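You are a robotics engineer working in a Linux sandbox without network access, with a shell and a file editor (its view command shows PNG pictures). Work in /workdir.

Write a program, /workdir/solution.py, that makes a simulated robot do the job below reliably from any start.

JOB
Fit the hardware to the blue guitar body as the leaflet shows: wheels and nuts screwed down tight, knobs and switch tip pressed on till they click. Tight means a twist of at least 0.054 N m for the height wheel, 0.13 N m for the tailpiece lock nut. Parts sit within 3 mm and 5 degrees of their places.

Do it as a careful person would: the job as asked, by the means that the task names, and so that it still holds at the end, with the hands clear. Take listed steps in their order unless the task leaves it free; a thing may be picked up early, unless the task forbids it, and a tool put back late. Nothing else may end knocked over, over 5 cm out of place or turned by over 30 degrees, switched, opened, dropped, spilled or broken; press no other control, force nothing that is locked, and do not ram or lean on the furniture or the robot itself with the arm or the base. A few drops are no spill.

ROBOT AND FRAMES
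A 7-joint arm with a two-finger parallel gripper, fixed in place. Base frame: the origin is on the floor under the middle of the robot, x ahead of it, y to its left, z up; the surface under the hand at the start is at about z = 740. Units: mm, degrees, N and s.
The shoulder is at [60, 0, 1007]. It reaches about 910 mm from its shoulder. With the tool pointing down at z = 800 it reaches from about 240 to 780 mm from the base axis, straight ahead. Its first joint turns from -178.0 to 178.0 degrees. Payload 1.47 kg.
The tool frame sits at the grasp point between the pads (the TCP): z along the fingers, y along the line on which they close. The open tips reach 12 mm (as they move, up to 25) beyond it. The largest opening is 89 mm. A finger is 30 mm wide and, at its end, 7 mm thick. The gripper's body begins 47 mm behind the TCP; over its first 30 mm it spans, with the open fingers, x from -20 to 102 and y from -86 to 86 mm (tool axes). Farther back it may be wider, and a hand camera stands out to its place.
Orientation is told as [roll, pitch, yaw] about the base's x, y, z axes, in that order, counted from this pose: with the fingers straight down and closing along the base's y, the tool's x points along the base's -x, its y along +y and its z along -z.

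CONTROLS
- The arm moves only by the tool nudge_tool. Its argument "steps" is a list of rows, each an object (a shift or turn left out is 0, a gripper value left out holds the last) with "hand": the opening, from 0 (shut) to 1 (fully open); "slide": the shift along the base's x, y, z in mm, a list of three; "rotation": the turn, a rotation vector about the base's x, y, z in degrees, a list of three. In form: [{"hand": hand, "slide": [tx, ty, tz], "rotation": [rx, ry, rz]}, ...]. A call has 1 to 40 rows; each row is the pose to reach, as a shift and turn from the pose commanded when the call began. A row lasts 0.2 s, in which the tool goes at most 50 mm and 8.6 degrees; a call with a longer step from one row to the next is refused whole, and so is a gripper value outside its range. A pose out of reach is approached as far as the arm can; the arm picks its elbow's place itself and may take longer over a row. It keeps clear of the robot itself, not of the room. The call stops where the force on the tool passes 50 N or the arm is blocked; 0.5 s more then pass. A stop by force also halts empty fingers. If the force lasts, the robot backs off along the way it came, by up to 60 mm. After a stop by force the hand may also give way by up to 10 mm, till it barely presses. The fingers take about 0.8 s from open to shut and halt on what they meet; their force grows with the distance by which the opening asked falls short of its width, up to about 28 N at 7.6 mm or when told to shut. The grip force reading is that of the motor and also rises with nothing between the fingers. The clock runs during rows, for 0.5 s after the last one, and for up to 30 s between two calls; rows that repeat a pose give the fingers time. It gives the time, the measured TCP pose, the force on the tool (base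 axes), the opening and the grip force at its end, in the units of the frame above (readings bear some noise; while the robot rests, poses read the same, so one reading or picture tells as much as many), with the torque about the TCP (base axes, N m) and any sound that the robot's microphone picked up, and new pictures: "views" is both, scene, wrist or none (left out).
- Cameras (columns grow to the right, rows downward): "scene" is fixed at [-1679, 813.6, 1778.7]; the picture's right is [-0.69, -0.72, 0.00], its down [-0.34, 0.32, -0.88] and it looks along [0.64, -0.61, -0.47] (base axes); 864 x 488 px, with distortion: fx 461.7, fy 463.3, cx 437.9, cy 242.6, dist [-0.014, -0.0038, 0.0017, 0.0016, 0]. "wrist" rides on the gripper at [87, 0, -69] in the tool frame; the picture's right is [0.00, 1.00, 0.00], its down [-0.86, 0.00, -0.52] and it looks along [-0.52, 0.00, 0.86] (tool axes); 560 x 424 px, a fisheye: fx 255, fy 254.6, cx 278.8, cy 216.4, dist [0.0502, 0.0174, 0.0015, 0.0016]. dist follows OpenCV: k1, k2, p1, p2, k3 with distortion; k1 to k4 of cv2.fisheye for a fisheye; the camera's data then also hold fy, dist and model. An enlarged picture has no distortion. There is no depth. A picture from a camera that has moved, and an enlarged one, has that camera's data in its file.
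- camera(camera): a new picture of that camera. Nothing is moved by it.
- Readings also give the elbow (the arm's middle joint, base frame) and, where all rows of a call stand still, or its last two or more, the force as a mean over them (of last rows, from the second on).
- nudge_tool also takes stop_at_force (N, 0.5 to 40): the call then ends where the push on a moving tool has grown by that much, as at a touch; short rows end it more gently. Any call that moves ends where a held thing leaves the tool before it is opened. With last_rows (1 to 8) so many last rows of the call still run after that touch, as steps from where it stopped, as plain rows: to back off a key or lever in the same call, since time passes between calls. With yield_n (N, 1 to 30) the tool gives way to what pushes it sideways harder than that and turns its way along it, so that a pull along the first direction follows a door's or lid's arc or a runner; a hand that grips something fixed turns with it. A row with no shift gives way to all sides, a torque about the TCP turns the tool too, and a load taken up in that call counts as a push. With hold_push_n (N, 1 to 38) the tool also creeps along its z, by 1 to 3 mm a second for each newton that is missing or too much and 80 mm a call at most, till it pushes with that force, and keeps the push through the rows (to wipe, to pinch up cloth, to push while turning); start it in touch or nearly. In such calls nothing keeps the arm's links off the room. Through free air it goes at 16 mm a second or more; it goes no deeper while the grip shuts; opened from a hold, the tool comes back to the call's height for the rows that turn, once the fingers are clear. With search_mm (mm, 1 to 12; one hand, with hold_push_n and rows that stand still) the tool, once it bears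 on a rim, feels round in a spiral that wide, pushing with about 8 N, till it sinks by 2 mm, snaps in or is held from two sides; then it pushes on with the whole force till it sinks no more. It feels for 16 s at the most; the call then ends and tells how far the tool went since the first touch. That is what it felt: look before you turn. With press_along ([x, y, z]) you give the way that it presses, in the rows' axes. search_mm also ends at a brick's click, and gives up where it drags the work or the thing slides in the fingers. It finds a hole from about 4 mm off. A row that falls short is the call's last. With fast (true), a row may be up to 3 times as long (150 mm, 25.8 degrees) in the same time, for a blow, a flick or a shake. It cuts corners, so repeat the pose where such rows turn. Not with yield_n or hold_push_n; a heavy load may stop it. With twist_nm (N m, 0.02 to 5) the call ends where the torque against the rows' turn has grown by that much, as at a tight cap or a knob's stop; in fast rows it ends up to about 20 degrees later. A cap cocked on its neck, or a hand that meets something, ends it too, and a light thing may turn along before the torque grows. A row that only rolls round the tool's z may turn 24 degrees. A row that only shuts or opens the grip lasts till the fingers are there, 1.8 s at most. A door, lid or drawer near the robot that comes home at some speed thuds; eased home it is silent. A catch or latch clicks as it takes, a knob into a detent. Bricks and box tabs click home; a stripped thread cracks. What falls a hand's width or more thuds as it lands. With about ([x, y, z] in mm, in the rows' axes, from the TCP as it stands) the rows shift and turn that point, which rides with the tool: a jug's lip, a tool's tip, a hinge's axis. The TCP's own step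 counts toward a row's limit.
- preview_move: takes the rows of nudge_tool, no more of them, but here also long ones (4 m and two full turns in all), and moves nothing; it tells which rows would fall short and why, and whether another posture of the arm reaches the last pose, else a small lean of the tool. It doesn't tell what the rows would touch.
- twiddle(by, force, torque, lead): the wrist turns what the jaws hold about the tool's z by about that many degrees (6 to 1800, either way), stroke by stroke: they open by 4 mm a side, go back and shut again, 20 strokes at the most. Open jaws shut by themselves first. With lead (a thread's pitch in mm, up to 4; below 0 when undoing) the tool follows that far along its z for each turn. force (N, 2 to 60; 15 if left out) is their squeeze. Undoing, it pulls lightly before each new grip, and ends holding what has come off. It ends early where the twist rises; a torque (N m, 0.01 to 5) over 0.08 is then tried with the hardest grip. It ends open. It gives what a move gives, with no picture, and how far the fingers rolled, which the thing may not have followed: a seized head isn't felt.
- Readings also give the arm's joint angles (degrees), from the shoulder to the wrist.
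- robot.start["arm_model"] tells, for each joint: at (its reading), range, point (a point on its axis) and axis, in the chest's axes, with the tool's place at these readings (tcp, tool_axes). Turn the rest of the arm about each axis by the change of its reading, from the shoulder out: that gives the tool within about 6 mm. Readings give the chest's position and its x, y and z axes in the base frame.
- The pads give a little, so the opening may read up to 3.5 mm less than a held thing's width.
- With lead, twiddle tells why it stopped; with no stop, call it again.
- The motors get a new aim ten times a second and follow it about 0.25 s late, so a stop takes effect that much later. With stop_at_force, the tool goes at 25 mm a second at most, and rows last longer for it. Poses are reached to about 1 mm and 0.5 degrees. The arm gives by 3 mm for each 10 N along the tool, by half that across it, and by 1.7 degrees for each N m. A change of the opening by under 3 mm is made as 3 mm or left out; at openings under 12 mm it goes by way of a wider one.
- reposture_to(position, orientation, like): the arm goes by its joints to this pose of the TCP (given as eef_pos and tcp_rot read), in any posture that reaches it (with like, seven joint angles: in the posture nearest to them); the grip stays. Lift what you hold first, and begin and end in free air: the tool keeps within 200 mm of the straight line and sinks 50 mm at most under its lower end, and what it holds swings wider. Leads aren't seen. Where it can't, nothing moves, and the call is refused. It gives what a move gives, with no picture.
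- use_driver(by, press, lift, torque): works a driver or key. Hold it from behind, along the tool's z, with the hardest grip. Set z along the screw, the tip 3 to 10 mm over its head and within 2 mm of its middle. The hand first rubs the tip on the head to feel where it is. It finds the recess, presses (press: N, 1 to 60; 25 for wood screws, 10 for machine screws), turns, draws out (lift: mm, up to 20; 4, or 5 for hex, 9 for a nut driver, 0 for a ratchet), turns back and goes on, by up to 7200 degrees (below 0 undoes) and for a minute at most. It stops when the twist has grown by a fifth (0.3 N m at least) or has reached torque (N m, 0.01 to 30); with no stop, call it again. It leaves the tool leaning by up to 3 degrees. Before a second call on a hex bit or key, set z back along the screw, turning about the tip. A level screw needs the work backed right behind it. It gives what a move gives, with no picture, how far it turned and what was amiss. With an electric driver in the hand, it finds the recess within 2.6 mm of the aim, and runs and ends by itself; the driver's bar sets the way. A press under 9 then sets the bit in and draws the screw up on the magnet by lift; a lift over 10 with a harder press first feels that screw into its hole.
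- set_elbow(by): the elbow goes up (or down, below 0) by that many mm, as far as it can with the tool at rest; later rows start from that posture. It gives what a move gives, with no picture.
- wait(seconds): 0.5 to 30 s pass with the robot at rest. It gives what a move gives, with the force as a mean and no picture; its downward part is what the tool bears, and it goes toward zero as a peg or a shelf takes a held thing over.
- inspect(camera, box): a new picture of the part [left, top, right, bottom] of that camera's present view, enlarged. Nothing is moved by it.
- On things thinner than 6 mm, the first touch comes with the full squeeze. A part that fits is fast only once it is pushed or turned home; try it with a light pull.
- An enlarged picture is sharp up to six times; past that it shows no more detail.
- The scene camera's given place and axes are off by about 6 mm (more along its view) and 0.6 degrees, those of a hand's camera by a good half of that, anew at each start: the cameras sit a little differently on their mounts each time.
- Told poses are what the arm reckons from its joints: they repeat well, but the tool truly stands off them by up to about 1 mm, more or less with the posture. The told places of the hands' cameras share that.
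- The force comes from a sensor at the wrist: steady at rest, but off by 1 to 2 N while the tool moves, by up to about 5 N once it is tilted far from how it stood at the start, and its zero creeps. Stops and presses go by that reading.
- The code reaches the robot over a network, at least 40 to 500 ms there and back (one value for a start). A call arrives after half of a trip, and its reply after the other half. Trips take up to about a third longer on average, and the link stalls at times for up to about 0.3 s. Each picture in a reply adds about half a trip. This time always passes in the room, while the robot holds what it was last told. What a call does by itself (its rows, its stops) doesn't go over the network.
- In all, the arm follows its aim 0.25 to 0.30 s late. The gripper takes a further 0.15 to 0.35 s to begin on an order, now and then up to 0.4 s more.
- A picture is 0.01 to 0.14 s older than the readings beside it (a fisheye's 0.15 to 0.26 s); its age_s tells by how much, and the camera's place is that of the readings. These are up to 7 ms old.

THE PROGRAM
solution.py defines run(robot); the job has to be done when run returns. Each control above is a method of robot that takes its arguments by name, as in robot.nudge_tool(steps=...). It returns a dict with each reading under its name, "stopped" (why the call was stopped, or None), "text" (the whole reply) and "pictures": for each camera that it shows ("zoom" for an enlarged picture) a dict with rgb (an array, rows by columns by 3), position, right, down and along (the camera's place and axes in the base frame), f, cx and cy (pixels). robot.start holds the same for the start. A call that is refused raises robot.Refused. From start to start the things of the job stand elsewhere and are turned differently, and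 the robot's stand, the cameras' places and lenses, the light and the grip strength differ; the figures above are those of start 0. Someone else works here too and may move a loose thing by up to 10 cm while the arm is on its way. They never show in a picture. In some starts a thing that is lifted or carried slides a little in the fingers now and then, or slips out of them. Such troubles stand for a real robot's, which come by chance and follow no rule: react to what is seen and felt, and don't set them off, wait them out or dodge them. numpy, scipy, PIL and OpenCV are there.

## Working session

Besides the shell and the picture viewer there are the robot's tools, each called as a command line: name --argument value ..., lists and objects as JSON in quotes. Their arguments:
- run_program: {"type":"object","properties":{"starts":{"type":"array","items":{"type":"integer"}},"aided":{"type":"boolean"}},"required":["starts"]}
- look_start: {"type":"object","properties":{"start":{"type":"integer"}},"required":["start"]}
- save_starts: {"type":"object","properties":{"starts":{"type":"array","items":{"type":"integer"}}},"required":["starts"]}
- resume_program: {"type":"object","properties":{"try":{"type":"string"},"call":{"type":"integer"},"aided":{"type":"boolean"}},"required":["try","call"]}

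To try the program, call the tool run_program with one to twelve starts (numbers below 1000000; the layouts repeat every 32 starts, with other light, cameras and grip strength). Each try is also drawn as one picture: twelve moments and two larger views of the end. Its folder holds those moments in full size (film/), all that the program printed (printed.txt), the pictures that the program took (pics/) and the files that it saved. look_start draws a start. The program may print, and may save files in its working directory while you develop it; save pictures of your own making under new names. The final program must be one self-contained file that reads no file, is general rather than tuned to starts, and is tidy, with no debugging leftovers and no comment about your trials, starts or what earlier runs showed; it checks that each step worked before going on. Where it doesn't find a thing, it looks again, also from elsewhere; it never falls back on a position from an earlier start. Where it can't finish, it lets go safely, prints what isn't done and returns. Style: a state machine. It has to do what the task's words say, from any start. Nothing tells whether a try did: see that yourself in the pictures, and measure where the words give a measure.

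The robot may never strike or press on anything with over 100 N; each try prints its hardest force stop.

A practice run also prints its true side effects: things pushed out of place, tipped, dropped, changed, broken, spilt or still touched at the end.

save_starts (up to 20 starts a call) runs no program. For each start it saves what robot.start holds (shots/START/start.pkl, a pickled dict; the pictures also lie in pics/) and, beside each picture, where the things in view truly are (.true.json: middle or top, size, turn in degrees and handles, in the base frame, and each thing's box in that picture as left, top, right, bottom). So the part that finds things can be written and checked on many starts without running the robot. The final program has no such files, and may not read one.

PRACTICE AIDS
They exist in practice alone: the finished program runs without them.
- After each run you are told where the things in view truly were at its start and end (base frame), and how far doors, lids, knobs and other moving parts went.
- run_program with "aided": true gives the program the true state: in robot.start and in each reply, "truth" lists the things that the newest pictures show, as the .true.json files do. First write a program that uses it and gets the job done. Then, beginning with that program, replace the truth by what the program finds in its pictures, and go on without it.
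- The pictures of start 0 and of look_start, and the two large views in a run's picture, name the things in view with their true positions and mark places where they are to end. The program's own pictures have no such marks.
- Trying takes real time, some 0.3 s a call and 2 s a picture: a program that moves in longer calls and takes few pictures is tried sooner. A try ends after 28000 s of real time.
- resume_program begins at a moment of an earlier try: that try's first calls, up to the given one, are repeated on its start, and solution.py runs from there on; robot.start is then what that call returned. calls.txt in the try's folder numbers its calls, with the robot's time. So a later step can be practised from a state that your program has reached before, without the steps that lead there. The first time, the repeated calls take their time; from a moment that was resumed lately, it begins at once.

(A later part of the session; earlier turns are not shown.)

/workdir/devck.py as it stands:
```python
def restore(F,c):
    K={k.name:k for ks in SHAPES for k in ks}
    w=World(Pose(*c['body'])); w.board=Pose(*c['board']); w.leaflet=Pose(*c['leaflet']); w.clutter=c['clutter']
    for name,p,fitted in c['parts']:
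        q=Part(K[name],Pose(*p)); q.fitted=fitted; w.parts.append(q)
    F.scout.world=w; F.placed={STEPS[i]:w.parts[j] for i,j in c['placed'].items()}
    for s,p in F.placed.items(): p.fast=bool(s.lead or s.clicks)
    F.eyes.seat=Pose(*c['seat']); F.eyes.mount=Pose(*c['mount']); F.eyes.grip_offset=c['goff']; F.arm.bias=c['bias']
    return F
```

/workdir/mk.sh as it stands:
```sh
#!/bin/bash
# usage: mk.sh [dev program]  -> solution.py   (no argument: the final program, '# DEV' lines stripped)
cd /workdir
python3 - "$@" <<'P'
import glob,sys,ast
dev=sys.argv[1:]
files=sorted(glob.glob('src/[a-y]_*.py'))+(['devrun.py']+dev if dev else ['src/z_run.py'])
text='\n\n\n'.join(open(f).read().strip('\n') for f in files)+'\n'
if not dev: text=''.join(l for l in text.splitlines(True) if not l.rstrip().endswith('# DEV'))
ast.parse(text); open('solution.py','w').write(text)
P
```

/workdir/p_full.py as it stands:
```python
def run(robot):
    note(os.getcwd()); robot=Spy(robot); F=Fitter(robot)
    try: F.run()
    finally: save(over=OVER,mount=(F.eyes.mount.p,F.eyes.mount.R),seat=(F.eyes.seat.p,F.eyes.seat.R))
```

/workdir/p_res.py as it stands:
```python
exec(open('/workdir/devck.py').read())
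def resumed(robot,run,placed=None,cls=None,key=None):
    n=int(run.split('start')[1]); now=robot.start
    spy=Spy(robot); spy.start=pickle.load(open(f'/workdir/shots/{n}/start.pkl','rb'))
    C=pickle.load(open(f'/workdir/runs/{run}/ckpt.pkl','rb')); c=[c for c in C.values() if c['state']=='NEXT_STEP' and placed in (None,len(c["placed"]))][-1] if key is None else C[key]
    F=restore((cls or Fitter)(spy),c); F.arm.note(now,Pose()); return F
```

```bash
cd /workdir/src && cat k_plan.py
```

```text
# ---------------------------------------------------------------- choosing grasps and places

STANDOFF = 32.0
TWIST = 50.0
SHOVE, TOPPLE = 30.0, 22.0
WIDEST = FULL_OPENING - 2.5

# Where a part's waist may lie on the pads, from the middle of the finger tips: anywhere, the switch tip's, a flat ring's.
OFFSETS = np.array([(x, 0, -depth) for x in (-17, -14, -13, -11.5, -9, -5, 0, 5, 9, 11.5, 13, 14, 17)
                    for depth in (-14, -6, -2, 0.5, 1.4, 2, 3, 4, 5, 6.5, 8, 11, 14)] + [(-15.1, 0, -2.1), (15.1, 0, -2.1)])
CORNERS = np.array([(x * side, 0, -depth) for side in (1, -1) for x, depth in ((13.0, 4.0), (13.4, 3.6), (13.8, 3.2))])
LOW_CORNER = np.array([-15.6, 0, -2.3])


class Grasp(NamedTuple):
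    """The tool's pose, the opening on the way in, the part's width, its pose in the shut jaws, and a pose to let it go in.

    direct: the part can go straight to its place.
    """
    tool: Pose
    opening: float
    width: float
    held: Pose
    refuge: Pose
    direct: bool = True


class Push(NamedTuple):
    """The tool's pose, its shift from there, and the opening."""
    tool: Pose
    shift: np.ndarray
    opening: float


def way_in(axes):
    """The steepest way down between the jaws."""
    return unit(axes[:, 1] * axes[2, 1] - Z)


def pinches(part):
    """Ways to close the jaws on a part: their line, the part's line that comes to lie on it, the width, and a cost."""
    kind, pose = part.kind, part.pose
    if kind.round:
        across = unit(np.cross(Z, pose.axis) + 1e-6 * X)
        lines = [(turn(pose.axis, a) @ across, 2 * kind.half[0], 0) for a in range(0, 360, 15)]
        lines += [(pose.axis * way, kind.height, 25) for way in (1, -1)]
    else:
        lines = [(line * way, width, 0.1 * width + 25 * (width > 80))
                 for line, width in zip(pose.R.T, [*2 * kind.half, kind.height]) for way in (1, -1)]
    ways = [(line, line, width, cost + 45 * abs(line[2])) for line, width, cost in lines if abs(line[2]) < 0.6 and width < WIDEST]
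    for _, line, width, cost in list(ways):
        if width < 20 and (not kind.round or abs(line[2]) < 0.1 and abs(pose.axis[2]) < 0.3):
            skewed = [turn(Z, skew) @ unit(line * [1, 1, 0]) for skew in (0, 20, -20, 40, -40)]
            ways += [(jaws, line, width, 0.3 * cost + 12 + 1.2 * angle(jaws, line)) for jaws in skewed if angle(jaws, line) > 3]
    return ways


def ways_down(kind, axes, width):
    """For a part with the given axes in the tool: the directions in the tool that could point down to set it down.

    Each comes with its cost, which is least if the part then falls the way it is wanted, and with how far
    the hand reaches below the part if that is held at the middle of the finger tips.
    """
    boxes = hand_boxes(width + 6) - Z * tip_reach(width)
    foot = -axes[:, 2]
    leans = [0] if kind is SWITCH_TIP else np.unique(np.minimum(np.arange(0, 61, 6), angle(Z, foot)))
    downs = [turn(np.cross(Z, foot) + 1e-6 * Y, lean) @ Z for lean in leans]
    downs += [] if kind.round else [turn(axes[:, 1], roll) @ foot for roll in range(-90, 91, 10)]
    downs = np.array([down for down in downs if down[2] > 0.49 and abs(down[1]) < 0.35])
    leans = np.degrees(np.arccos(downs[:, 2].clip(0, 1)))
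    lowest = np.maximum(downs[:, None] * boxes[:, 0], downs[:, None] * boxes[:, 1]).sum(2)
    lowest[:, 10:] += 10
    overhang = lowest.max(1) + 0.8 - ((kind.hull - Z * kind.waist) @ axes.T @ downs.T).max(0)
    x, y, z = (downs @ axes).T
    tilt = np.degrees(np.arctan2(np.hypot(x, y) if kind.round else np.abs(x), -z))
    tipping = math.degrees(math.atan2(kind.half[0], kind.middle[2])) - (0 if kind.round else 5)
    on_side = 100 + 0.8 * np.abs(tilt - 85) + 250 * (tilt > 168 - tipping)
    cost = on_side if kind is SWITCH_TIP else np.where(tilt < tipping - (12 if kind.round else 3), tilt ** 2 / 60, on_side)
    cost += 0.2 * leans + (0 if kind.round else 80 * y ** 2 + 200 * (np.abs(y) > 0.3))
    return downs, cost, overhang


def grip_cost(kind, axes, offsets):
    """For a part with the given axes in the tool: holding it near an edge of the pads, or far from its waist, is less sure."""
    flat = not kind.round or abs(axes[1, 2]) > 0.9
    extents = np.r_[np.minimum(0.6 * kind.half, 18) * flat, 0.33 * kind.height]
    steps = np.array(list(itertools.product(np.linspace(-1, 1, 5), repeat=3)))
    x, _, z = (offsets[:, None] + steps * extents @ axes.T).T
    bite = np.minimum(15 - np.abs(x), -z - PAD_SETBACK).max(0)
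    overhang = np.maximum(np.abs(offsets[:, 0]) - 8, 0) + np.maximum(offsets[:, 2] + 5, 0)
    return np.where(bite > 1.5, 45 / np.maximum(bite - 0.8, 0.1), np.inf) + overhang + 0.1 * np.abs(offsets[:, 0])


def drop_cost(drop):
    return 2.5 * np.maximum(drop, 0) + 0.3 * np.maximum(drop, 0) ** 2


def cheapest_first(choices):
    """The choices without their leading cost, in its order."""
    return [choice[1:] for choice in sorted(choices, key=lambda choice: choice[0])]


class Planner:
    """Chooses how to take a part, and how to hold it at its place or to set it down.

    shunned: grasp poses tried before; margin: 1 leaves room round the hand and at the joints' ends, 0 hardly any.
    """

    def __init__(self, arm, eyes, world, part, step, shunned, margin):
        self.arm, self.eyes, self.world, self.part, self.step, self.shunned = arm, eyes, world, part, step, shunned
        self.relief, self.margin = world.relief([part]), margin
        self.reachable = {}

    def arm_fits(self, tool):
        """Whether the joints allow a pose and the way up from it, with the forearm and the wrist clear."""
        spare = 15 if self.margin else 3
        if abs(self.arm.roll_of(tool)) > self.arm.limits[6, 1] - spare or plan_distance(tool.p, self.arm.shoulder) < 200:
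            return False
        key = (*np.rint(tool.p / 12), *tool.R.round(2).ravel())
        if key not in self.reachable:
            joints = self.arm.posture(tool, spare)
            self.reachable[key] = joints is not None and self.arm.posture(tool.shifted(Z * 70), spare / 2) is not None
            if self.reachable[key]:
                points = self.arm.chain(joints)[1]
                self.reachable[key] = self.relief.clearance(np.vstack([np.linspace(points[3], points[5], 6), points[6:]]), 60) > 62
        return self.reachable[key]

    def room_for(self, tool, opening, least=0.5):
        """Whether the hand is clear at a pose and on its way there, and the arm allows it."""
        backs = np.linspace(0, STANDOFF, 5 if abs(tool.R[2, 1]) > 0.05 else 1)
        way = (tool.shifted(-way_in(tool.R) * back) for back in backs)
        return all(hand_clearance(self.relief, pose, opening, self.margin) > least for pose in way) and self.arm_fits(tool)

    def grasp(self, part, axes, line, width, offset):
        """The grasp with the part's waist at an offset from the middle of the finger tips, if there is room for it."""
        waist, least = part.pose @ (Z * part.kind.waist), -1.3 if offset is LOW_CORNER else 0.0 if part.kind in LOW_KINDS else 0.5
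        tool = Pose(waist - axes @ (offset + self.eyes.grip_offset + Z * tip_reach(width)), axes)
        pinched = part.pose.turned(swing(line, axes[:, 1]), waist)
        if hand_clearance(self.relief, tool, width, self.margin) < least:
            return None
        if angle(line, axes[:, 1]) > 3 and self.relief.clearance(pinched @ part.kind.edges.point, 2 * self.margin - 2) < -4:
            return None
        x, y, _ = (tool.local(part.pose @ part.kind.edges.point) - self.eyes.grip_offset).T
        needed = 2 * np.abs(y[np.abs(x) < 24]).max(initial=width / 2)
        for opening in (min(needed + spare, FULL_OPENING) for spare in (9, 5)):
            if needed < WIDEST and self.room_for(tool, opening, least):
                return Grasp(tool, opening, width, tool.inverse() @ pinched, tool)
        return None

    def approaches(self, part, pitches):
        """Tool axes for each way of taking a part, with the part's line and width and a cost."""
        for jaws, line, width, cost in pinches(part):
            for pitch in pitches:
                fingers = turn(jaws, pitch) @ unit(jaws * jaws[2] - Z)
                axes = np.column_stack([np.cross(jaws, fingers), jaws, fingers])
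                probe = Pose(part.centre - 20 * fingers, axes)
                if np.linalg.norm(probe.p - 247 * fingers - self.arm.shoulder) < 735:
                    failed = sum(np.linalg.norm(turn_vector(axes @ R.T)) < 25 for R in (tool.R for tool in self.shunned))
                    yield axes, line, width, cost + 0.3 * abs(pitch) + 0.06 * abs(self.arm.roll_of(probe)) + 40 * failed

    def direct_grasp(self, part=None):
        """A grasp with which the part can go straight to its place, or None.

        The switch tip is taken lying, at a slant; so is the switch ring if it lies flat, as only the pads' corners reach so low.
        """
        part = part or self.part
        kind, choices = part.kind, []
        for axes, line, width, cost in self.approaches(part, (0, 55, -55, 60, -60, 50, -50)):
            lean = angle(axes[:, 2], -part.pose.axis)
            if angle(line, axes[:, 1]) > 0.5 or width > FULL_OPENING - 9:
                continue
            if lean < 0.5 and part.pose.axis[2] > 0.999:
                choices += [(cost + 30 * up + 9 * abs(x), axes, line, width, np.array([x, 0, kind.tips + up - kind.waist]))
                            for up in (0, 0.7, 1.5, 2.9) for x in (0, 5, -5, 9, -9) if kind.tips + up < kind.height - 2.4]
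            elif kind is SWITCH_RING and part.pose.axis[2] > 0.999 and axes[2, 0] > 0:
                choices.append((cost + 200 + abs(lean - 55), axes, line, width, LOW_CORNER))
            elif lean < 42 and kind is SWITCH_TIP and abs(line[2]) < 0.1:
                choices += [(cost + abs(lean - 35) + 10 * offset[2], axes, line, width, offset) for offset in CORNERS]
        for choice in cheapest_first(choices):
            grasp = self.grasp(part, *choice)
            if grasp and self.hold_at(grasp):
                return grasp
        return None

    def hold_at(self, grasp):
        """The part's pose in the body's frame when caught at its place, turned so that the hand has room; or None."""
        step, choices = self.step, []
        for yaw in range(0, 360, 15 if step.kind.round else 180):
            place = Pose((*step.at, step.caught), turn(Z, yaw))
            tool = self.world.body @ place @ grasp.held.inverse()
            choices.append((abs(self.arm.roll_of(tool)) + 0.3 * np.linalg.norm(turn_vector(tool.R @ grasp.tool.R.T)), place, tool))
        for place, tool in cheapest_first(choices):
            sweep = (0, -TWIST / 2, TWIST / 2) if step.kind.round else (0,)
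            if all(self.room_for(tool.turned(turn(Z, a), self.world.body @ place.p), grasp.width + 1, -0.5) for a in sweep):
                return place
        return None

    def staging_grasp(self):
        """A grasp with which the part can be set down nearer to upright and within easy reach, or None."""
        part, choices, stageable = self.part, [], {}
        floor = self.relief.at(ball(part.centre, 25)).min()
        for axes, line, width, cost in self.approaches(part, range(-60, 61, 10)):
            held = axes.T @ swing(line, axes[:, 1]) @ part.pose.R
            downs, down_cost, overhang = ways_down(part.kind, held, width)
            costs = (down_cost[:, None] + drop_cost(overhang[:, None] - downs @ OFFSETS.T)).min(0) + grip_cost(part.kind, held, OFFSETS)
            lowest = (part.pose @ (Z * part.kind.waist))[2] - OFFSETS @ axes[2] - np.abs(axes[2, :2]) @ (16, width / 2 + 2)
            choices += [(cost + costs[i], axes, line, width, OFFSETS[i]) for i in np.flatnonzero((costs < np.inf) & (lowest > floor))]
        for choice in cheapest_first(choices):
            grasp = stageable.get(choice[0].tobytes(), True) and self.grasp(part, *choice)
            refuge = grasp and self.staging_pose(grasp)
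            if refuge:
                return grasp._replace(refuge=refuge, direct=False)
            if grasp:
                stageable[choice[0].tobytes()] = False
        return None

    def staging_pose(self, grasp):
        """The tool's pose in which to let the held part go over a free place of the board, or None."""
        kind = self.part.kind
        waist = grasp.held @ (Z * kind.waist)
        downs, cost, overhang = ways_down(kind, grasp.held.R, grasp.width)
        drop = overhang - downs @ (waist - Z * tip_reach(grasp.width))
        for i in np.argsort(cost + drop_cost(drop))[:2]:
            height = self.world.board.p[2] + max(drop[i], 0) + ((grasp.held @ kind.hull - waist) @ downs[i]).max()
            for spot in self.free_spots:
                tools = [Pose(np.array([*spot[:2], height]) - R @ waist, R)
                         for R in (turn(Z, yaw) @ swing(downs[i], -Z) for yaw in range(0, 360, 20))]
                for tool in sorted(tools, key=lambda tool: abs(self.arm.roll_of(tool))):
                    if self.room_for(tool, grasp.width + 6) and (kind is not SWITCH_TIP or self.takes_tip(tool @ grasp.held)):
                        return tool
        return None

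    def takes_tip(self, pose):
        """Whether the switch tip could be taken to its place if it lay about so."""
        lying = Pose([*pose.p[:2], self.world.board.p[2] + TIP_LYING_HEIGHT], swing(pose.axis, pose.axis * [1, 1, 0]) @ pose.R)
        return all(self.direct_grasp(Part(SWITCH_TIP, lying.turned(turn(Z, a), lying.p))) for a in (0, -15, 15))

    def free_spots(self):
        """A few roomy places on the board within easy reach, the best first."""
        board, relief = self.world.board, self.relief
        u, v = np.arange(-450, 451, 5.0), np.arange(-175, 176, 5.0)
        points = board @ level(np.dstack(np.meshgrid(u, v)).reshape(-1, 2))
        free = (np.abs(relief.at(points, 3) - board.p[2]) < 0.5).reshape(len(v), len(u))
        free[[0, -1]] = free[:, [0, -1]] = False
        cells = np.rint((board.local(self.world.clutter)[:, :2] - [u[0], v[0]]) / 5).astype(int)
        free[np.clip(cells[:, 1], 0, len(v) - 1), np.clip(cells[:, 0], 0, len(u) - 1)] = False
        room = 5 * cv2.distanceTransform(free.astype(np.uint8), cv2.DIST_L2, 5).ravel() - self.part.kind.radius
        reach = plan_distance(points, self.arm.shoulder)
        by_body = relief.at(points, 60) > self.world.body.p[2] - 1
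        cost = 0.03 * plan_distance(points, self.part.centre) - np.minimum(room, 45) + 15 * by_body
        cost += 0.2 * np.maximum(np.abs(reach - 480) - 100, 0) + sum(10 * (plan_distance(points, tool.p) < 60) for tool in self.shunned)
        cost[(room < 3) | (reach < 290) | (reach > 680)] = np.inf
        spots = []
        while len(spots) < 8 and np.isfinite(cost.min()):
            spots.append(points[cost.argmin()])
            cost[plan_distance(points, spots[-1]) < 60] = np.inf
        return spots

    def shove(self):
        """For a part that lies too near something: a push with one pad of the open hand against its end, or None."""
        part, choices = self.part, []
        long_way = unit((part.pose.axis if part.kind.round else part.pose.R[:, 1]) * [1, 1, 0] + 1e-6 * X)
        hull = part.pose @ part.kind.hull
        if np.ptp(hull[:, 2]) < 3:
            return None
        for along, side in ((long_way * end, side) for end in (1, -1) for side in (1, -1)):
            crowded = (self.relief.at(hull + turn(Z, 90 * side) @ along * 14, 2) - hull[:, 2].min()).clip(0).mean()
            for slant, aside, lean, roll in itertools.product((70, 45, 30, 20), (0, 6, 11), (0, 15, 30), (90, -90)):
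                way = turn(Z, slant * side) @ along
                touch = hull[hull @ way < (hull @ way).min() + 0.1].mean(0)
                axes = turn(way, lean * np.sign(np.cross(Z, way) @ (touch - self.arm.shoulder))) @ hand_axes(bearing(way) + roll)
                pad = np.array([*touch[:2], hull[:, 2].min() + 2.5 + 16 * abs(axes[2, 0])]) - 3 * way + turn(Z, 90 * side) @ way * aside
                tool = Pose(pad + way * FULL_OPENING / 2 - axes[:, 2] * tip_reach(FULL_OPENING), axes)
                choices.append((100 * crowded - slant + aside + 2 * lean + 0.05 * abs(self.arm.roll_of(tool)), tool, way * SHOVE))
        return self.first_free(cheapest_first(choices)[:len(choices) // 2], FULL_OPENING)

    def topple(self):
        """For the tailpiece on its narrow side: a push with the fingers' sides against its top that lays it flat, or None."""
        part, choices = self.part, []
        if part.kind is not TAILPIECE or max(abs(part.pose.axis[2]), abs(part.pose.R[2, 1])) > 0.2:
            return None
        hull = part.pose @ part.kind.hull
        for way, roll in itertools.product((unit(part.pose.axis * [1, 1, 0]) * side for side in (1, -1)), (0, 180)):
            landing = self.relief.at(np.vstack([hull + way * ahead for ahead in (10, 20, 30)]), 3)
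            if np.abs(landing - self.world.board.p[2]).max() < 0.5:
                tips = np.array([*part.centre[:2], hull[:, 2].max() - 6.5]) - way * (part.kind.middle[2] + 21)
                tool = Pose(tips + Z * tip_reach(20), hand_axes(bearing(way) + roll))
                choices.append((abs(self.arm.roll_of(tool)), tool, (way + 0.3 * Z) * TOPPLE))
        return self.first_free(cheapest_first(choices), 20)

    def first_free(self, pushes, opening):
        """The first push for which the hand has room, or None."""
        everything = self.world.relief()
        for tool, shift in pushes:
            free = all(self.room_for(tool.shifted(shift * share), opening) for share in (0, 0.5, 1))
            if free and hand_clearance(everything, tool, opening) > 0.5:
                return Push(tool, shift, opening)
        return None
```

```bash
cd /workdir/src && cat m_fit.py
```

```text
# ---------------------------------------------------------------- the job, as a state machine

ATTEMPTS = 16
HOVER_HEIGHT = 32.0
POKES = [(0, 0), (-1.1, 0), (1.1, 0), (-0.5, -1), (0.5, 1), (-0.5, 1), (0.5, -1), (-2.2, 0), (2.2, 0)]


class State(enum.Enum):
    FIND_BODY = enum.auto()
    TRUE_CAMERA = enum.auto()
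    SURVEY = enum.auto()
    NEXT_STEP = enum.auto()
    LOCATE = enum.auto()
    SEARCH = enum.auto()
    PLAN = enum.auto()
    SHOVE = enum.auto()
    PICK = enum.auto()
    RESTAGE = enum.auto()
    HOVER = enum.auto()
    INSERT = enum.auto()
    SCREW = enum.auto()
    PRESS = enum.auto()
    CHECK = enum.auto()
    INSPECT = enum.auto()
    RECOVER = enum.auto()
    GIVE_UP = enum.auto()
    DONE = enum.auto()


class Fitter:
    """Each state has a method of its name, which does that state's work and gives the next state."""

    def __init__(self, robot):
        self.robot, self.arm = robot, Arm(robot)
        self.eyes = Eyes(robot, self.arm)
        self.scout = Scout(robot, self.arm, self.eyes)
        self.placed, self.attempts = {}, collections.Counter()
        self.step = self.part = self.grasp = self.push = self.place = self.failed = self.last_seen = self.doubted = None
        self.shunned, self.misses, self.holding, self.clicks = [], [], False, 0
        self.unchecked = [step for step in STEPS if step.kind in (BRIDGE, PICKUP_RING, SWITCH_RING)]

    def run(self, state=State.FIND_BODY):
        while state is not State.DONE:
            log(self, state)  # DEV
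            try:
                state = getattr(self, state.name.lower())()
            except (Trouble, self.robot.Refused) as trouble:
                print(f"Trouble in {state.name}: {trouble}")
                self.attempts[self.step] += 1
                self.failed = self.failed if state is State.RECOVER else state
                spent = self.attempts[self.step] > ATTEMPTS
                state = State.DONE if state is State.GIVE_UP else State.GIVE_UP if spent else State.RECOVER
        for step in STEPS:
            if step not in self.placed:
                print(f"Not done: the {step.kind.name} at {step.at} on the body")

    # ------------------------------------------------------------ helpers

    @property
    def world(self):
        return self.scout.world

    def planner(self, margin=1):
        return Planner(self.arm, self.eyes, self.world, self.part, self.step, self.shunned, margin)

    def loose(self, kind):
        return [part for part in self.world.parts if part.kind is kind and not part.fitted]

    def jaws_full(self):
        """Whether the jaws are as wide as the part; a thin one may sit between the finger ends, just beyond the pads."""
        return self.grasp.width - (7 if self.part.kind is SWITCH_RING else 4) < self.arm.opening < self.grasp.width + 2.5

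    def foot_height(self):
        """The height of the held part's foot over the body."""
        return self.world.body.local((self.arm.tool @ self.grasp.held).p)[2]

    def tool_for(self, height, aside=(0, 0), twist=0.0):
        """The tool's pose with the held part at a height over its place, shifted along the jaws' width and their line."""
        place = self.world.body @ Pose((*self.place.p[:2], height), turn(Z, twist) @ self.place.R)
        tool = place @ self.grasp.held.inverse()
        line = unit(tool.R[:, 1] * [1, 1, 0])
        return tool.shifted(aside[0] * np.cross(Z, line) + aside[1] * line)

    def carry(self, tool):
        """Takes the held part to a pose of the tool; from near the bench's edge it goes inward first."""
        board, relief, load = self.world.board, self.world.relief([self.part]), self.grasp.held @ self.part.kind.hull
        room = board.local((self.arm.tool @ load).mean(0))[1] - BENCH_FRONT
        if room < 50:
            travel(self.arm, relief, self.arm.aim.shifted(board.R[:, 1] * (70 - room)), load=load, land=False)
        travel(self.arm, relief, tool, load=load)
        if not self.jaws_full():
            raise Trouble(f"the {self.part.kind.name} has left the jaws")

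    def let_go(self, spare):
        """Opens the jaws by some millimetres and draws the hand back."""
        arm = self.arm
        self.part.pose, self.part.fresh, self.holding = arm.tool @ self.grasp.held, False, False
        arm.grip(min(self.grasp.width + spare, FULL_OPENING))
        self.draw_back()

    def draw_back(self):
        if self.arm.feel(-way_in(self.arm.tool.R) * STANDOFF, 12, 2.5):
            raise Trouble(f"the hand did not come away freely ({self.arm.stopped})")

    def descend(self, tool, force):
        """Goes straight to a pose, slowly at the end. Tells how far short of it a touch has left the tool."""
        arm, way = self.arm, way_in(tool.R)
        if (tool.p - arm.aim.p) @ way < 4 or not arm.feel(tool.p - 3 * way - arm.aim.p, force, 1.5):
            arm.feel(tool.p - arm.aim.p, force, 0.5)
        return (tool.p - arm.tool.p) @ way

    def beneath(self):
        """The humbucker that the present part is to go round, if it is a pickup ring."""
        return next((part for step, part in self.placed.items() if self.step.kind is PICKUP_RING and step.at == self.step.at), None)

    # ------------------------------------------------------------ getting to know the bench

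    def find_body(self):
        self.scout.find_body()
        return State.TRUE_CAMERA

    def true_camera(self):
        self.scout.true_camera()
        return State.SURVEY

    def survey(self):
        self.scout.find_leaflet()
        self.world.parts = self.world.parts_on_stands()
        for zones in (NEAR_ZONES, FAR_ZONES):
            if self.scout.search(zones, False, {step.kind for step in STEPS}):
                break
        return State.NEXT_STEP

    def next_step(self):
        todo = [step for step in STEPS if step not in self.placed]
        if not todo:
            return State.INSPECT
        self.step, self.part, self.shunned, self.misses = todo[0], None, [], []
        return State.LOCATE

    def locate(self):
        choices = self.loose(self.step.kind)
        if self.part not in choices:
            self.part = max(choices, key=lambda part: part.pose.axis[2], default=None)
        if self.part is not None and not self.part.fresh:
            self.last_seen = self.part.centre
            self.part = self.scout.locate(self.part)
        return State.PLAN if self.part else State.SEARCH

    def search(self):
        """Looks for a missing part where it was last seen, then on its stand, then everywhere."""
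        world, kind = self.world, self.step.kind
        if self.last_seen is not None:
            self.scout.search([tuple(world.board.local(self.last_seen)[:2])], True, [kind])
        self.scout.look_at_stands(kind)
        if world.missing([kind]):
            self.scout.search(NEAR_ZONES + FAR_ZONES, True, [kind])
        if not self.loose(kind):
            self.attempts[self.step] += ATTEMPTS // 3
            raise Trouble(f"no {kind.name} is to be seen")
        return State.LOCATE

    # ------------------------------------------------------------ taking a part

    def plan(self):
        """Chooses the first way to deal with the part that is open. A way that has been missed twice goes to the back."""
        self.attempts[self.step] += 1
        if self.attempts[self.step] > ATTEMPTS:
            return State.GIVE_UP
        rest = self.rest_of_step()
        if rest:
            return rest
        roomy, tight = self.planner(), self.planner(0)
        ways = [roomy.direct_grasp, roomy.topple, roomy.staging_grasp, roomy.shove, tight.direct_grasp, tight.staging_grasp, tight.shove]
        for way in sorted(range(len(ways)), key=lambda way: self.misses.count(way) // 2):
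            choice = ways[way]()
            if choice:
                self.misses.append(way)
                note("way", way)  # DEV
                self.grasp, self.push = (choice, None) if isinstance(choice, Grasp) else (None, choice)
                return State.PICK if self.grasp else State.SHOVE
        raise Trouble(f"there is no room to take the {self.part.kind.name}")

    def shove(self):
        """Pushes a part over, or away from what keeps the fingers from it."""
        tool, shift, opening = self.push
        travel(self.arm, self.world.relief(), tool.shifted(-way_in(tool.R) * STANDOFF), opening)
        if self.descend(tool, 3) < 2:
            self.arm.feel(shift, 5, 1.5)
            self.arm.feel(-unit(shift) * 2, 5)
            self.part.pose = self.part.pose.shifted(0.6 * (self.arm.tool.p - tool.p) * [1, 1, 0])
        self.draw_back()
        self.part.fresh = False
        return State.LOCATE

    def pick(self):
        arm, part, grasp, kind = self.arm, self.part, self.grasp, self.part.kind
        self.shunned.append(grasp.tool)
        travel(arm, self.world.relief(), grasp.tool.shifted(-way_in(grasp.tool.R) * STANDOFF), grasp.opening)
        if self.has_moved(self.eyes.shoot(ball(part.centre, kind.radius + 10))):
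            del self.shunned[-1], self.misses[-1]
            part.fresh = False
            return State.LOCATE
        to_ground = 2.5 * (hand_clearance(self.world.ground(), grasp.tool, grasp.opening, 0) < 1.2 and kind in LOW_KINDS)
        short = self.descend(grasp.tool.shifted(-Z * to_ground), 2.5)
        if short > 0.6 and not arm.stopped:
            arm.feel(way_in(grasp.tool.R) * short, 2.5)
        elif short > 1.8 + to_ground:
            raise Trouble(f"the fingers met something on their way to the {kind.name}")
        note("short", short, (grasp.tool.p - arm.tool.p) @ way_in(grasp.tool.R), end="")  # DEV
        note("ground", hand_clearance(self.world.ground(), arm.tool, arm.opening, 0), arm.stopped is not None) if to_ground else None  # DEV
        before = arm.tool  # DEV
        arm.grip(0)
        held = arm.tool.inverse() @ grasp.tool @ grasp.held
        self.grasp = grasp._replace(held=held.shifted(Y * (grasp.held @ (Z * kind.waist) - held @ (Z * kind.waist))))
        note("gripped", arm.opening, "of", grasp.width, "F", arm.force, "lean", angle(grasp.tool.axis, -Z), "moved", arm.tool.p - before.p)  # DEV
        if not self.jaws_full():
            raise Trouble(f"the jaws shut to {arm.opening:.1f} mm, not to the width of the {kind.name}")
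        self.holding, self.clicks = True, arm.clicks
        self.draw_back()
        self.misses = []
        return State.HOVER if grasp.direct else State.RESTAGE

    def has_moved(self, view):
        """Whether a view shows that the part is no longer where the grasp was planned for it."""
        part = self.part
        hidden = behind(self.world.relief([part], pins=False))
        seen, share = follow(part.kind.edges, part.pose, view, 6, (2, 2, 0.05, 0.05, 0.05, 2), hidden)
        length = match(part.kind, part.pose, [view], hidden)[1]
        note("before grasp", seen.p - part.pose.p, share, length)  # DEV
        confirmed = self.doubted is not None and np.linalg.norm(self.doubted - part.centre) < 1.5
        self.doubted = part.centre
        return not confirmed and length > 2 * part.kind.radius and (share < 0.35 or np.linalg.norm(seen.p - part.pose.p) > 1.5)

    def restage(self):
        """Sets the held part down on a free place of the board, to take it again in a better way."""
        kind = self.part.kind
        tool = self.grasp.direct and self.planner().staging_pose(self.grasp) or self.grasp.refuge
        self.carry(tool.shifted(-way_in(tool.R) * STANDOFF))
        short = self.descend(tool.shifted(way_in(tool.R) * 0.7), 2.5)
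        note("set down short", short, "lean", angle(tool.axis, -Z), "T", angle((tool @ self.grasp.held).axis, Z), self.world.board.local(tool.p))  # DEV
        self.let_go(9)
        pose = self.part.pose
        if pose.axis[2] > 0.6:
            pose = pose.turned(swing(pose.axis, Z), self.part.centre)
        self.part.pose = pose.shifted(Z * (self.world.board.p[2] - (pose @ kind.hull)[:, 2].min()))
        return State.LOCATE

    # ------------------------------------------------------------ fitting it

    def hover(self):
        """Holds the part over its place, and sees just where the two are. A slanting hand needs two views for that."""
        kind = self.part.kind
        for afresh in (False, True):
            if afresh:
                self.scout.follow_body()
            self.place = self.planner().hold_at(self.grasp)
            if self.place is None:
                return State.RESTAGE
            spot = self.world.body @ (*self.step.at, 0)
            top = self.world.relief([self.part]).at(spot, 5) - spot[2]
            height, views = max(HOVER_HEIGHT, top + 8 + kind.half[0] * kind.round), []
            place = ball(spot + Z * top / 2, kind.radius + 12)
            if abs(self.grasp.held.axis[2]) < 0.95:
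                self.carry(self.tool_for(height + 75, (-70 if kind is SWITCH_RING else 0, 0)))
                views.append(self.eyes.shoot(place))
            self.carry(self.tool_for(height))
            views.append(self.eyes.shoot(np.vstack([ball(self.arm.tool @ self.grasp.held @ kind.middle, kind.radius + 6), place])))
            if not self.sight_part(views[-1]) and self.attempts[self.step] < 4 and kind is not SWITCH_RING:
                return State.RESTAGE
            if self.sight_place(views) or afresh:
                return State.INSERT

    def sight_part(self, view):
        """Corrects the pose of the part in the jaws. Tells whether that is well known now.

        Seen at a slant, a part that sits higher looks like one that sits farther away: each gets its share.
        """
        kind = self.part.kind
        expected, line = view.tool @ self.grasp.held, unit(view.tool.R[:, 1] * [1, 1, 0])
        axes, steepness = np.column_stack([np.cross(line, Z), line, Z]), unit(view.camera.p - expected.p)[2]
        slack = (*((0.05, 1.5, 1.5) if steepness < 0.45 else (1.5, 1.5, 0.05)), 0.3, 0.3, 0.01 if kind.round else 1)
        seen, share = follow(kind.edges, expected, view, 5, slack, behind(), axes)
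        off = axes.T @ (seen.p - expected.p)
        dev_in_hand(self, view, expected, seen, share, axes)  # DEV
        if share < 0.35:
            return False
        shift = axes @ ((0.35 * off[0], off[1], 0.5 * off[0]) if 0.45 <= steepness < 0.92 else off)
        self.grasp = self.grasp._replace(held=view.tool.inverse() @ Pose(expected.p + shift, expected.R if kind.round else seen.R))
        return np.linalg.norm(off) < 2.8

    def sight_place(self, views):
        """Corrects the body's pose by what shows round the place. Tells whether that was about as expected."""
        world, under, kind = self.world, self.beneath(), self.part.kind
        frame = world.body @ Pose((*self.step.at, 0))
        if under:
            edges = under.kind.edges.placed(frame.inverse() @ under.pose)
            hidden = behind(world.relief([self.part, under], pins=False))
        else:
            edges = EXACT_EDGES.placed(frame.inverse() @ world.body)
            edges = Edges(edges.rows[plan_distance(edges.point, np.zeros(3)) < kind.radius + 12])
            hidden = behind(world.relief([self.part], pins=False), held=Part(kind, self.grasp.held))
        seen, share = follow(edges, frame, views[0], 4, (1, 1, 0.01, 0.01, 0.01, 0.2), hidden)
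        if len(views) > 1:
            seen = fit_pose(edges, seen, views, (1.2, 0.8, 0.5, 0.5), (1, 1, 1, 0.01, 0.01, 0.01), hidden)
        note("place", views[0].tool.R.T @ (seen.p - frame.p), share, agreement(edges, seen, views, hidden)[1])  # DEV
        good = share > 0.4 and plan_distance(seen.p, frame.p) < 2.5
        if good:
            world.move_body(seen.shifted(Z * (frame.p - seen.p)) @ frame.inverse() @ world.body)
        if under:
            lying = world.body.inverse() @ under.pose
            self.place = Pose(lying.p, turn(Z, wrap(2 * bearing(lying.R[:, 0])) / 2) @ self.place.R)
        return good

    def poke(self, aside, height):
        """Lowers the part from a height, twisting it if it is round and meets a rim. Tells how low its foot came."""
        arm, step = self.arm, self.step
        twist = TWIST if step.kind.round else 0
        start = self.tool_for(height, aside, -twist / 2)
        if arm.tool.p[2] < start.p[2]:
            arm.reach(Pose([*arm.tool.p[:2], start.p[2]], arm.aim.R))
        arm.reach(Pose([*start.p[:2], arm.tool.p[2]], start.R))
        note("poke", aside, "off", (hand_axes(yaw_and_lean(arm.tool.R)[0]).T @ ((arm.tool @ self.grasp.held).p - self.world.body @ self.place.p))[:2], end="")  # DEV
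        self.descend(self.tool_for(step.caught - 0.8, aside, -twist / 2), 3)
        note("touch", self.foot_height(), arm.force, end="")  # DEV
        for way in (1, -1):
            before = self.foot_height()
            if before < step.caught:
                break
            arm.feel(-Z * min(3, before - step.caught + 2), 8, 0.4, way * twist, (arm.tool @ self.grasp.held).p)
            note("push", self.foot_height(), arm.force, end="")  # DEV
            if self.foot_height() > before - 0.5:
                break
        note("")  # DEV
        return self.foot_height()

    def insert(self):
        """Gets the part onto its pin or into its rim, and lowers it as far as the hand has room."""
        arm, step = self.arm, self.step
        heights, free_force = [], arm.force[2]
        for aside in POKES:
            heights.append(self.poke(aside, max(heights, default=step.clear) + 2))
            if heights[-1] < step.caught or not self.jaws_full():
                break
        else:
            if min(heights) > np.median(heights) - 1 or self.poke(POKES[np.argmin(heights)], max(heights) + 2) > min(heights) + 0.6:
                raise Trouble(f"the {step.kind.name} does not go onto its place")
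        if not self.jaws_full():
            raise Trouble(f"the {step.kind.name} has left the jaws")
        relief, spare = self.world.relief([self.part]), 4.5
        drops = np.arange(0, self.foot_height() - step.home + 1, 0.5)
        clear = [hand_clearance(relief, arm.aim.shifted(-Z * drop), self.grasp.width + spare) > 0.3 for drop in drops]
        room = drops[np.logical_and.accumulate(clear)].max(initial=0)
        if room > 0.5:
            self.descend(arm.aim.shifted(-Z * room), float(np.clip(5 + free_force - arm.force[2], 2, 5)))
        note("lowered", self.foot_height(), "room", room, arm.force)  # DEV
        if step.snug and self.foot_height() < step.snug - 2:
            raise Trouble(f"the {step.kind.name} has gone down beside its pin")
        self.part.fitted, axes = True, (arm.tool @ self.grasp.held).R
        if step.lead:
            self.holding = False
        else:
            self.let_go(spare)
        self.part.pose = Pose(self.world.body @ (*self.place.p[:2], step.snug or step.home), axes)
        return State.SCREW if step.lead else State.PRESS if step.clicks else State.CHECK

    def screw(self):
        """Turns the part down its thread, and pulls it till it holds against more than its torque."""
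        arm, step, body, part, kind = self.arm, self.step, self.world.body, self.part, self.part.kind
        width, axes = 2 * kind.half[0], hand_axes(arm.azimuth(part.centre))
        height = max(body.local(part.pose.p)[2], step.home)

        def at(foot):
            return Pose(body @ (*step.at, foot + max(kind.tips, 1.3) + tip_reach(width)) - axes @ self.eyes.grip_offset, axes)

        arm.grip(width + 8)
        if np.linalg.norm(arm.tool.p - at(height).p) > 5:
            travel(arm, self.world.relief(), at(height + STANDOFF))
            if self.descend(at(height), 3) > 2:
                raise Trouble(f"the fingers met something on their way to the {kind.name}")
        arm.move(at(height))
        for _ in range(7):
            turns = np.clip((height - step.home) / step.lead + 0.5, 1, 3)
            lead = np.clip((height - step.home) / turns, 0.02, step.lead)
            rolled = arm.twiddle(by=float(360 * turns), lead=float(lead), force=15, torque=step.torque + 0.03)
            note("twiddle", turns, height, arm.stopped, rolled, arm.joints[6])  # DEV
            if arm.opening < width:
                raise Trouble(f"the {kind.name} is not between the jaws")
            height = max(height - lead * rolled / 360, step.home)
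            part.pose, at_end = body @ Pose((*step.at, height)), arm.stopped or height < step.home + 0.1
            arm.move(at(height))
            dev_yaw(self) if at_end else None  # DEV
            part.fast = bool(at_end) and arm.pull_tight() > step.torque + 0.015
            dev_yaw(self) if at_end else None  # DEV
            if part.fast:
                self.draw_back()
                return State.CHECK
        raise Trouble(f"the {kind.name} does not come tight")

    def press(self):
        """Presses the part home from above with the finger tips, harder each time till it clicks."""
        arm, step, part, relief = self.arm, self.step, self.part, self.world.relief([self.part])
        foot = self.world.body.local(part.pose.p)[2]
        opening = 0 if step.kind is SWITCH_TIP else 6
        top = self.world.body @ (*step.at, foot + step.kind.height + tip_reach(opening))
        tools = [Pose(top - R @ self.eyes.grip_offset, R) for R in map(hand_axes, range(0, 360, 30))]
        tool = min(tools, key=lambda tool: abs(arm.roll_of(tool)) + 1000 * (hand_clearance(relief, tool, opening) < 5))
        travel(arm, self.world.relief(), tool.shifted(Z * 15), opening)
        lowest = tool.p[2] + step.home - foot - 2.5
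        self.descend(Pose([*tool.p[:2], lowest - 1.5], tool.R), 2.5)
        note("press touch", self.world.body.local(arm.tool.p)[2] - tip_reach(opening) - step.kind.height)  # DEV
        for force in (20, 29, 38) if arm.tool.p[2] > lowest else ():
            arm.feel(-Z * (force / 3 + 8), force, 0.5)
            note("press", force, self.world.body.local(arm.tool.p)[2] - tip_reach(opening) - step.kind.height, arm.force, arm.clicks - self.clicks)  # DEV
            part.fast, is_gone = arm.clicks > self.clicks, arm.tool.p[2] < lowest
            arm.move(tool.shifted(Z), stride=3)
            if part.fast or is_gone:
                break
        if part.fast:
            part.pose = Pose(self.world.body @ (*step.at, step.home), part.pose.R)
        self.draw_back()
        return State.CHECK

    def rest_of_step(self):
        """The state that carries the step on if the part, as it has been seen, is on its place; or else None."""
        step, part, body = self.step, self.part, self.world.body
        off = body.local(part.pose.p) - (*step.at, step.home)
        askew = 0 if part.kind.round else abs(wrap(2 * bearing(body.R.T @ part.pose.R[:, 0])) / 2)
        caught = -3 < off[2] < (step.caught - step.home + 0.5 if step.snug else 2.2)
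        note("seat", off, angle(part.pose.axis, Z), askew) if np.linalg.norm(off) < 30 else None  # DEV
        part.fitted = np.hypot(*off[:2]) < 2.4 and max(angle(part.pose.axis, Z), askew) < 4 and caught
        if not part.fitted:
            return None
        if step.snug and not (part.fast and off[2] < 2.2):
            return State.SCREW if step.lead else State.PRESS
        self.placed[step] = part
        return State.NEXT_STEP

    def check(self):
        """Looks whether the part sits at its place; if it does not seem to, the body may have moved.

        A part that has clicked or come tight counts as fitted unless it is seen to stand too high.
        """
        world, part, kind = self.world, self.part, self.part.kind
        self.attempts[self.step] += 1
        if self.attempts[self.step] > ATTEMPTS:
            return State.GIVE_UP
        self.placed.pop(self.step, None)
        self.arm.grip(FULL_OPENING)
        for afresh in (False, True):
            if afresh:
                self.scout.follow_body()
            views = self.scout.views_round(part.centre, kind.radius + 13, [part])
            hidden, expected = behind(world.relief([part], pins=False)), part.pose
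            fits = [fit_pose(kind.edges, expected.shifted(Z * up), views, (2, 2, 1.2, 1.2, 0.7, 0.5, 0.5), (2, 2, 2, 3, 3, 3), hidden)
                    for up in (0, 3, 6)]
            share, part.pose = max(((match(kind, fit, views, hidden)[0], fit) for fit in fits), key=lambda fit: fit[0])
            note("check", share, len(views), end="")  # DEV
            OVER.append((len(SHOTS) - 1, kind.name, part.pose.p, part.pose.R))  # DEV
            rest = share > 0.42 and self.rest_of_step()
            if rest:
                return rest
            part.pose, part.fitted = expected, True
        if part.fast:
            self.placed[self.step] = part
            return State.NEXT_STEP
        print(f"The {kind.name} does not sit at its place")
        part.fitted = part.fresh = False
        return State.LOCATE

    def inspect(self):
        """At the end, checks once more each part that nothing holds down."""
        if not self.unchecked:
            return State.DONE
        self.step = self.unchecked.pop(0)
        self.part, self.shunned, self.misses = self.placed[self.step], [], []
        return State.CHECK

    # ------------------------------------------------------------ when something has gone wrong

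    def free_hand(self):
        """Takes the hand away from whatever it is near. What does not come along freely is let go where it is."""
        arm, part = self.arm, self.part
        if self.holding and (self.failed is State.PICK or not self.jaws_full()):
            pose, self.holding = arm.tool @ self.grasp.held, False
            part.pose = pose.shifted(Z * (self.world.ground().at(pose.p) - (pose @ part.kind.hull)[:, 2].min()))
        if self.failed in (State.PICK, State.SCREW):
            arm.grip(self.grasp.opening if self.failed is State.PICK else 2 * part.kind.half[0] + 8)
        if self.world is None or hand_clearance(self.world.relief(), arm.tool, arm.opening, 8) < 0.7 * STANDOFF:
            try:
                self.draw_back()
            except Trouble:
                if not self.holding:
                    raise
                self.let_go(6)
        arm.untangle()

    def recover(self):
        """Picks the work up again from what the hand holds once it is free."""
        part = self.part
        self.free_hand()
        if self.failed in (State.FIND_BODY, State.TRUE_CAMERA):
            return State.FIND_BODY
        if self.failed is State.SURVEY:
            return State.SURVEY
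        if self.holding:
            part.fitted = False
            return State.HOVER if part.kind is SWITCH_RING else State.RESTAGE
        if part is not None:
            part.fresh = False
        return State.CHECK if part is not None and part.fitted else State.LOCATE

    def give_up(self):
        """Sets down what the hand holds, on a free place or else right below it, and takes the hand away."""
        arm = self.arm
        for _ in range(3):
            with contextlib.suppress(Trouble, self.robot.Refused):
                self.free_hand()
                if self.holding:
                    self.restage()
                break
        if self.holding and self.descend(Pose([*arm.aim.p[:2], self.world.bench], arm.aim.R), 3) > 2:
            self.let_go(9)
        return State.DONE
```

```bash
cd /workdir && sed -i "s/w.leaflet=Pose(\*c\['leaflet'\]);/w.leaflet=Pose(*c['leaflet']); w.leaflet_half=LEAFLET_HALF;/" devck.py && cat devck.py | head -4 && grep -n "leaflet" t_plan.py t_mc.py p_res.py | cut -c1-200; ./mk.sh && cp solution.py /tmp/final0.py && grep -n "note(\|log(\|dev_\|OVER\.\|SHOTS" /tmp/final0.py | head -20; python3 -m pyflakes /tmp/final0.py 2>&1 | head; wc /tmp/final0.py; ./mk.sh p_full.py; cp -r src src_ctx12a
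```

```text
def restore(F,c):
    K={k.name:k for ks in SHAPES for k in ks}
    w=World(Pose(*c['body'])); w.board=Pose(*c['board']); w.leaflet=Pose(*c['leaflet']); w.leaflet_half=LEAFLET_HALF; w.clutter=c['clutter']
    for name,p,fitted in c['parts']:
t_plan.py:6:    lf=[t for t in L['things'] if 'leaflet' in t[0]]
t_plan.py:7:    w.leaflet=Pose([*lf[0][1][:2],740],turn(Z,lf[0][2]))@Pose([0,-96.5,0]) if lf else w.board@Pose((90,230,-13))
t_mc.py:35:        if w.board.local(p.centre)[1]>-206 and w.board.local(p.centre)[1]<208 and all(np.linalg.norm(q.centre-p.centre)>k.radius+q.kind.radius+3 for q in w.parts) and w.leaflet.local(h)[:,1
624:        self.note(robot.start, Pose())
627:    def note(self, reply, aim):
715:        self.note(self.robot.nudge_tool(steps=rows, **options), poses[-1])
742:            self.note(self.robot.set_elbow(by=300), self.aim)
758:                self.note(self.robot.reposture_to(position=pose.p.tolist(), orientation=angles.tolist(), like=joints.tolist()), pose)
774:        self.note(reply, self.aim)
python3.13: No module named pyflakes
  2272  14489 117564 /tmp/final0.py
```

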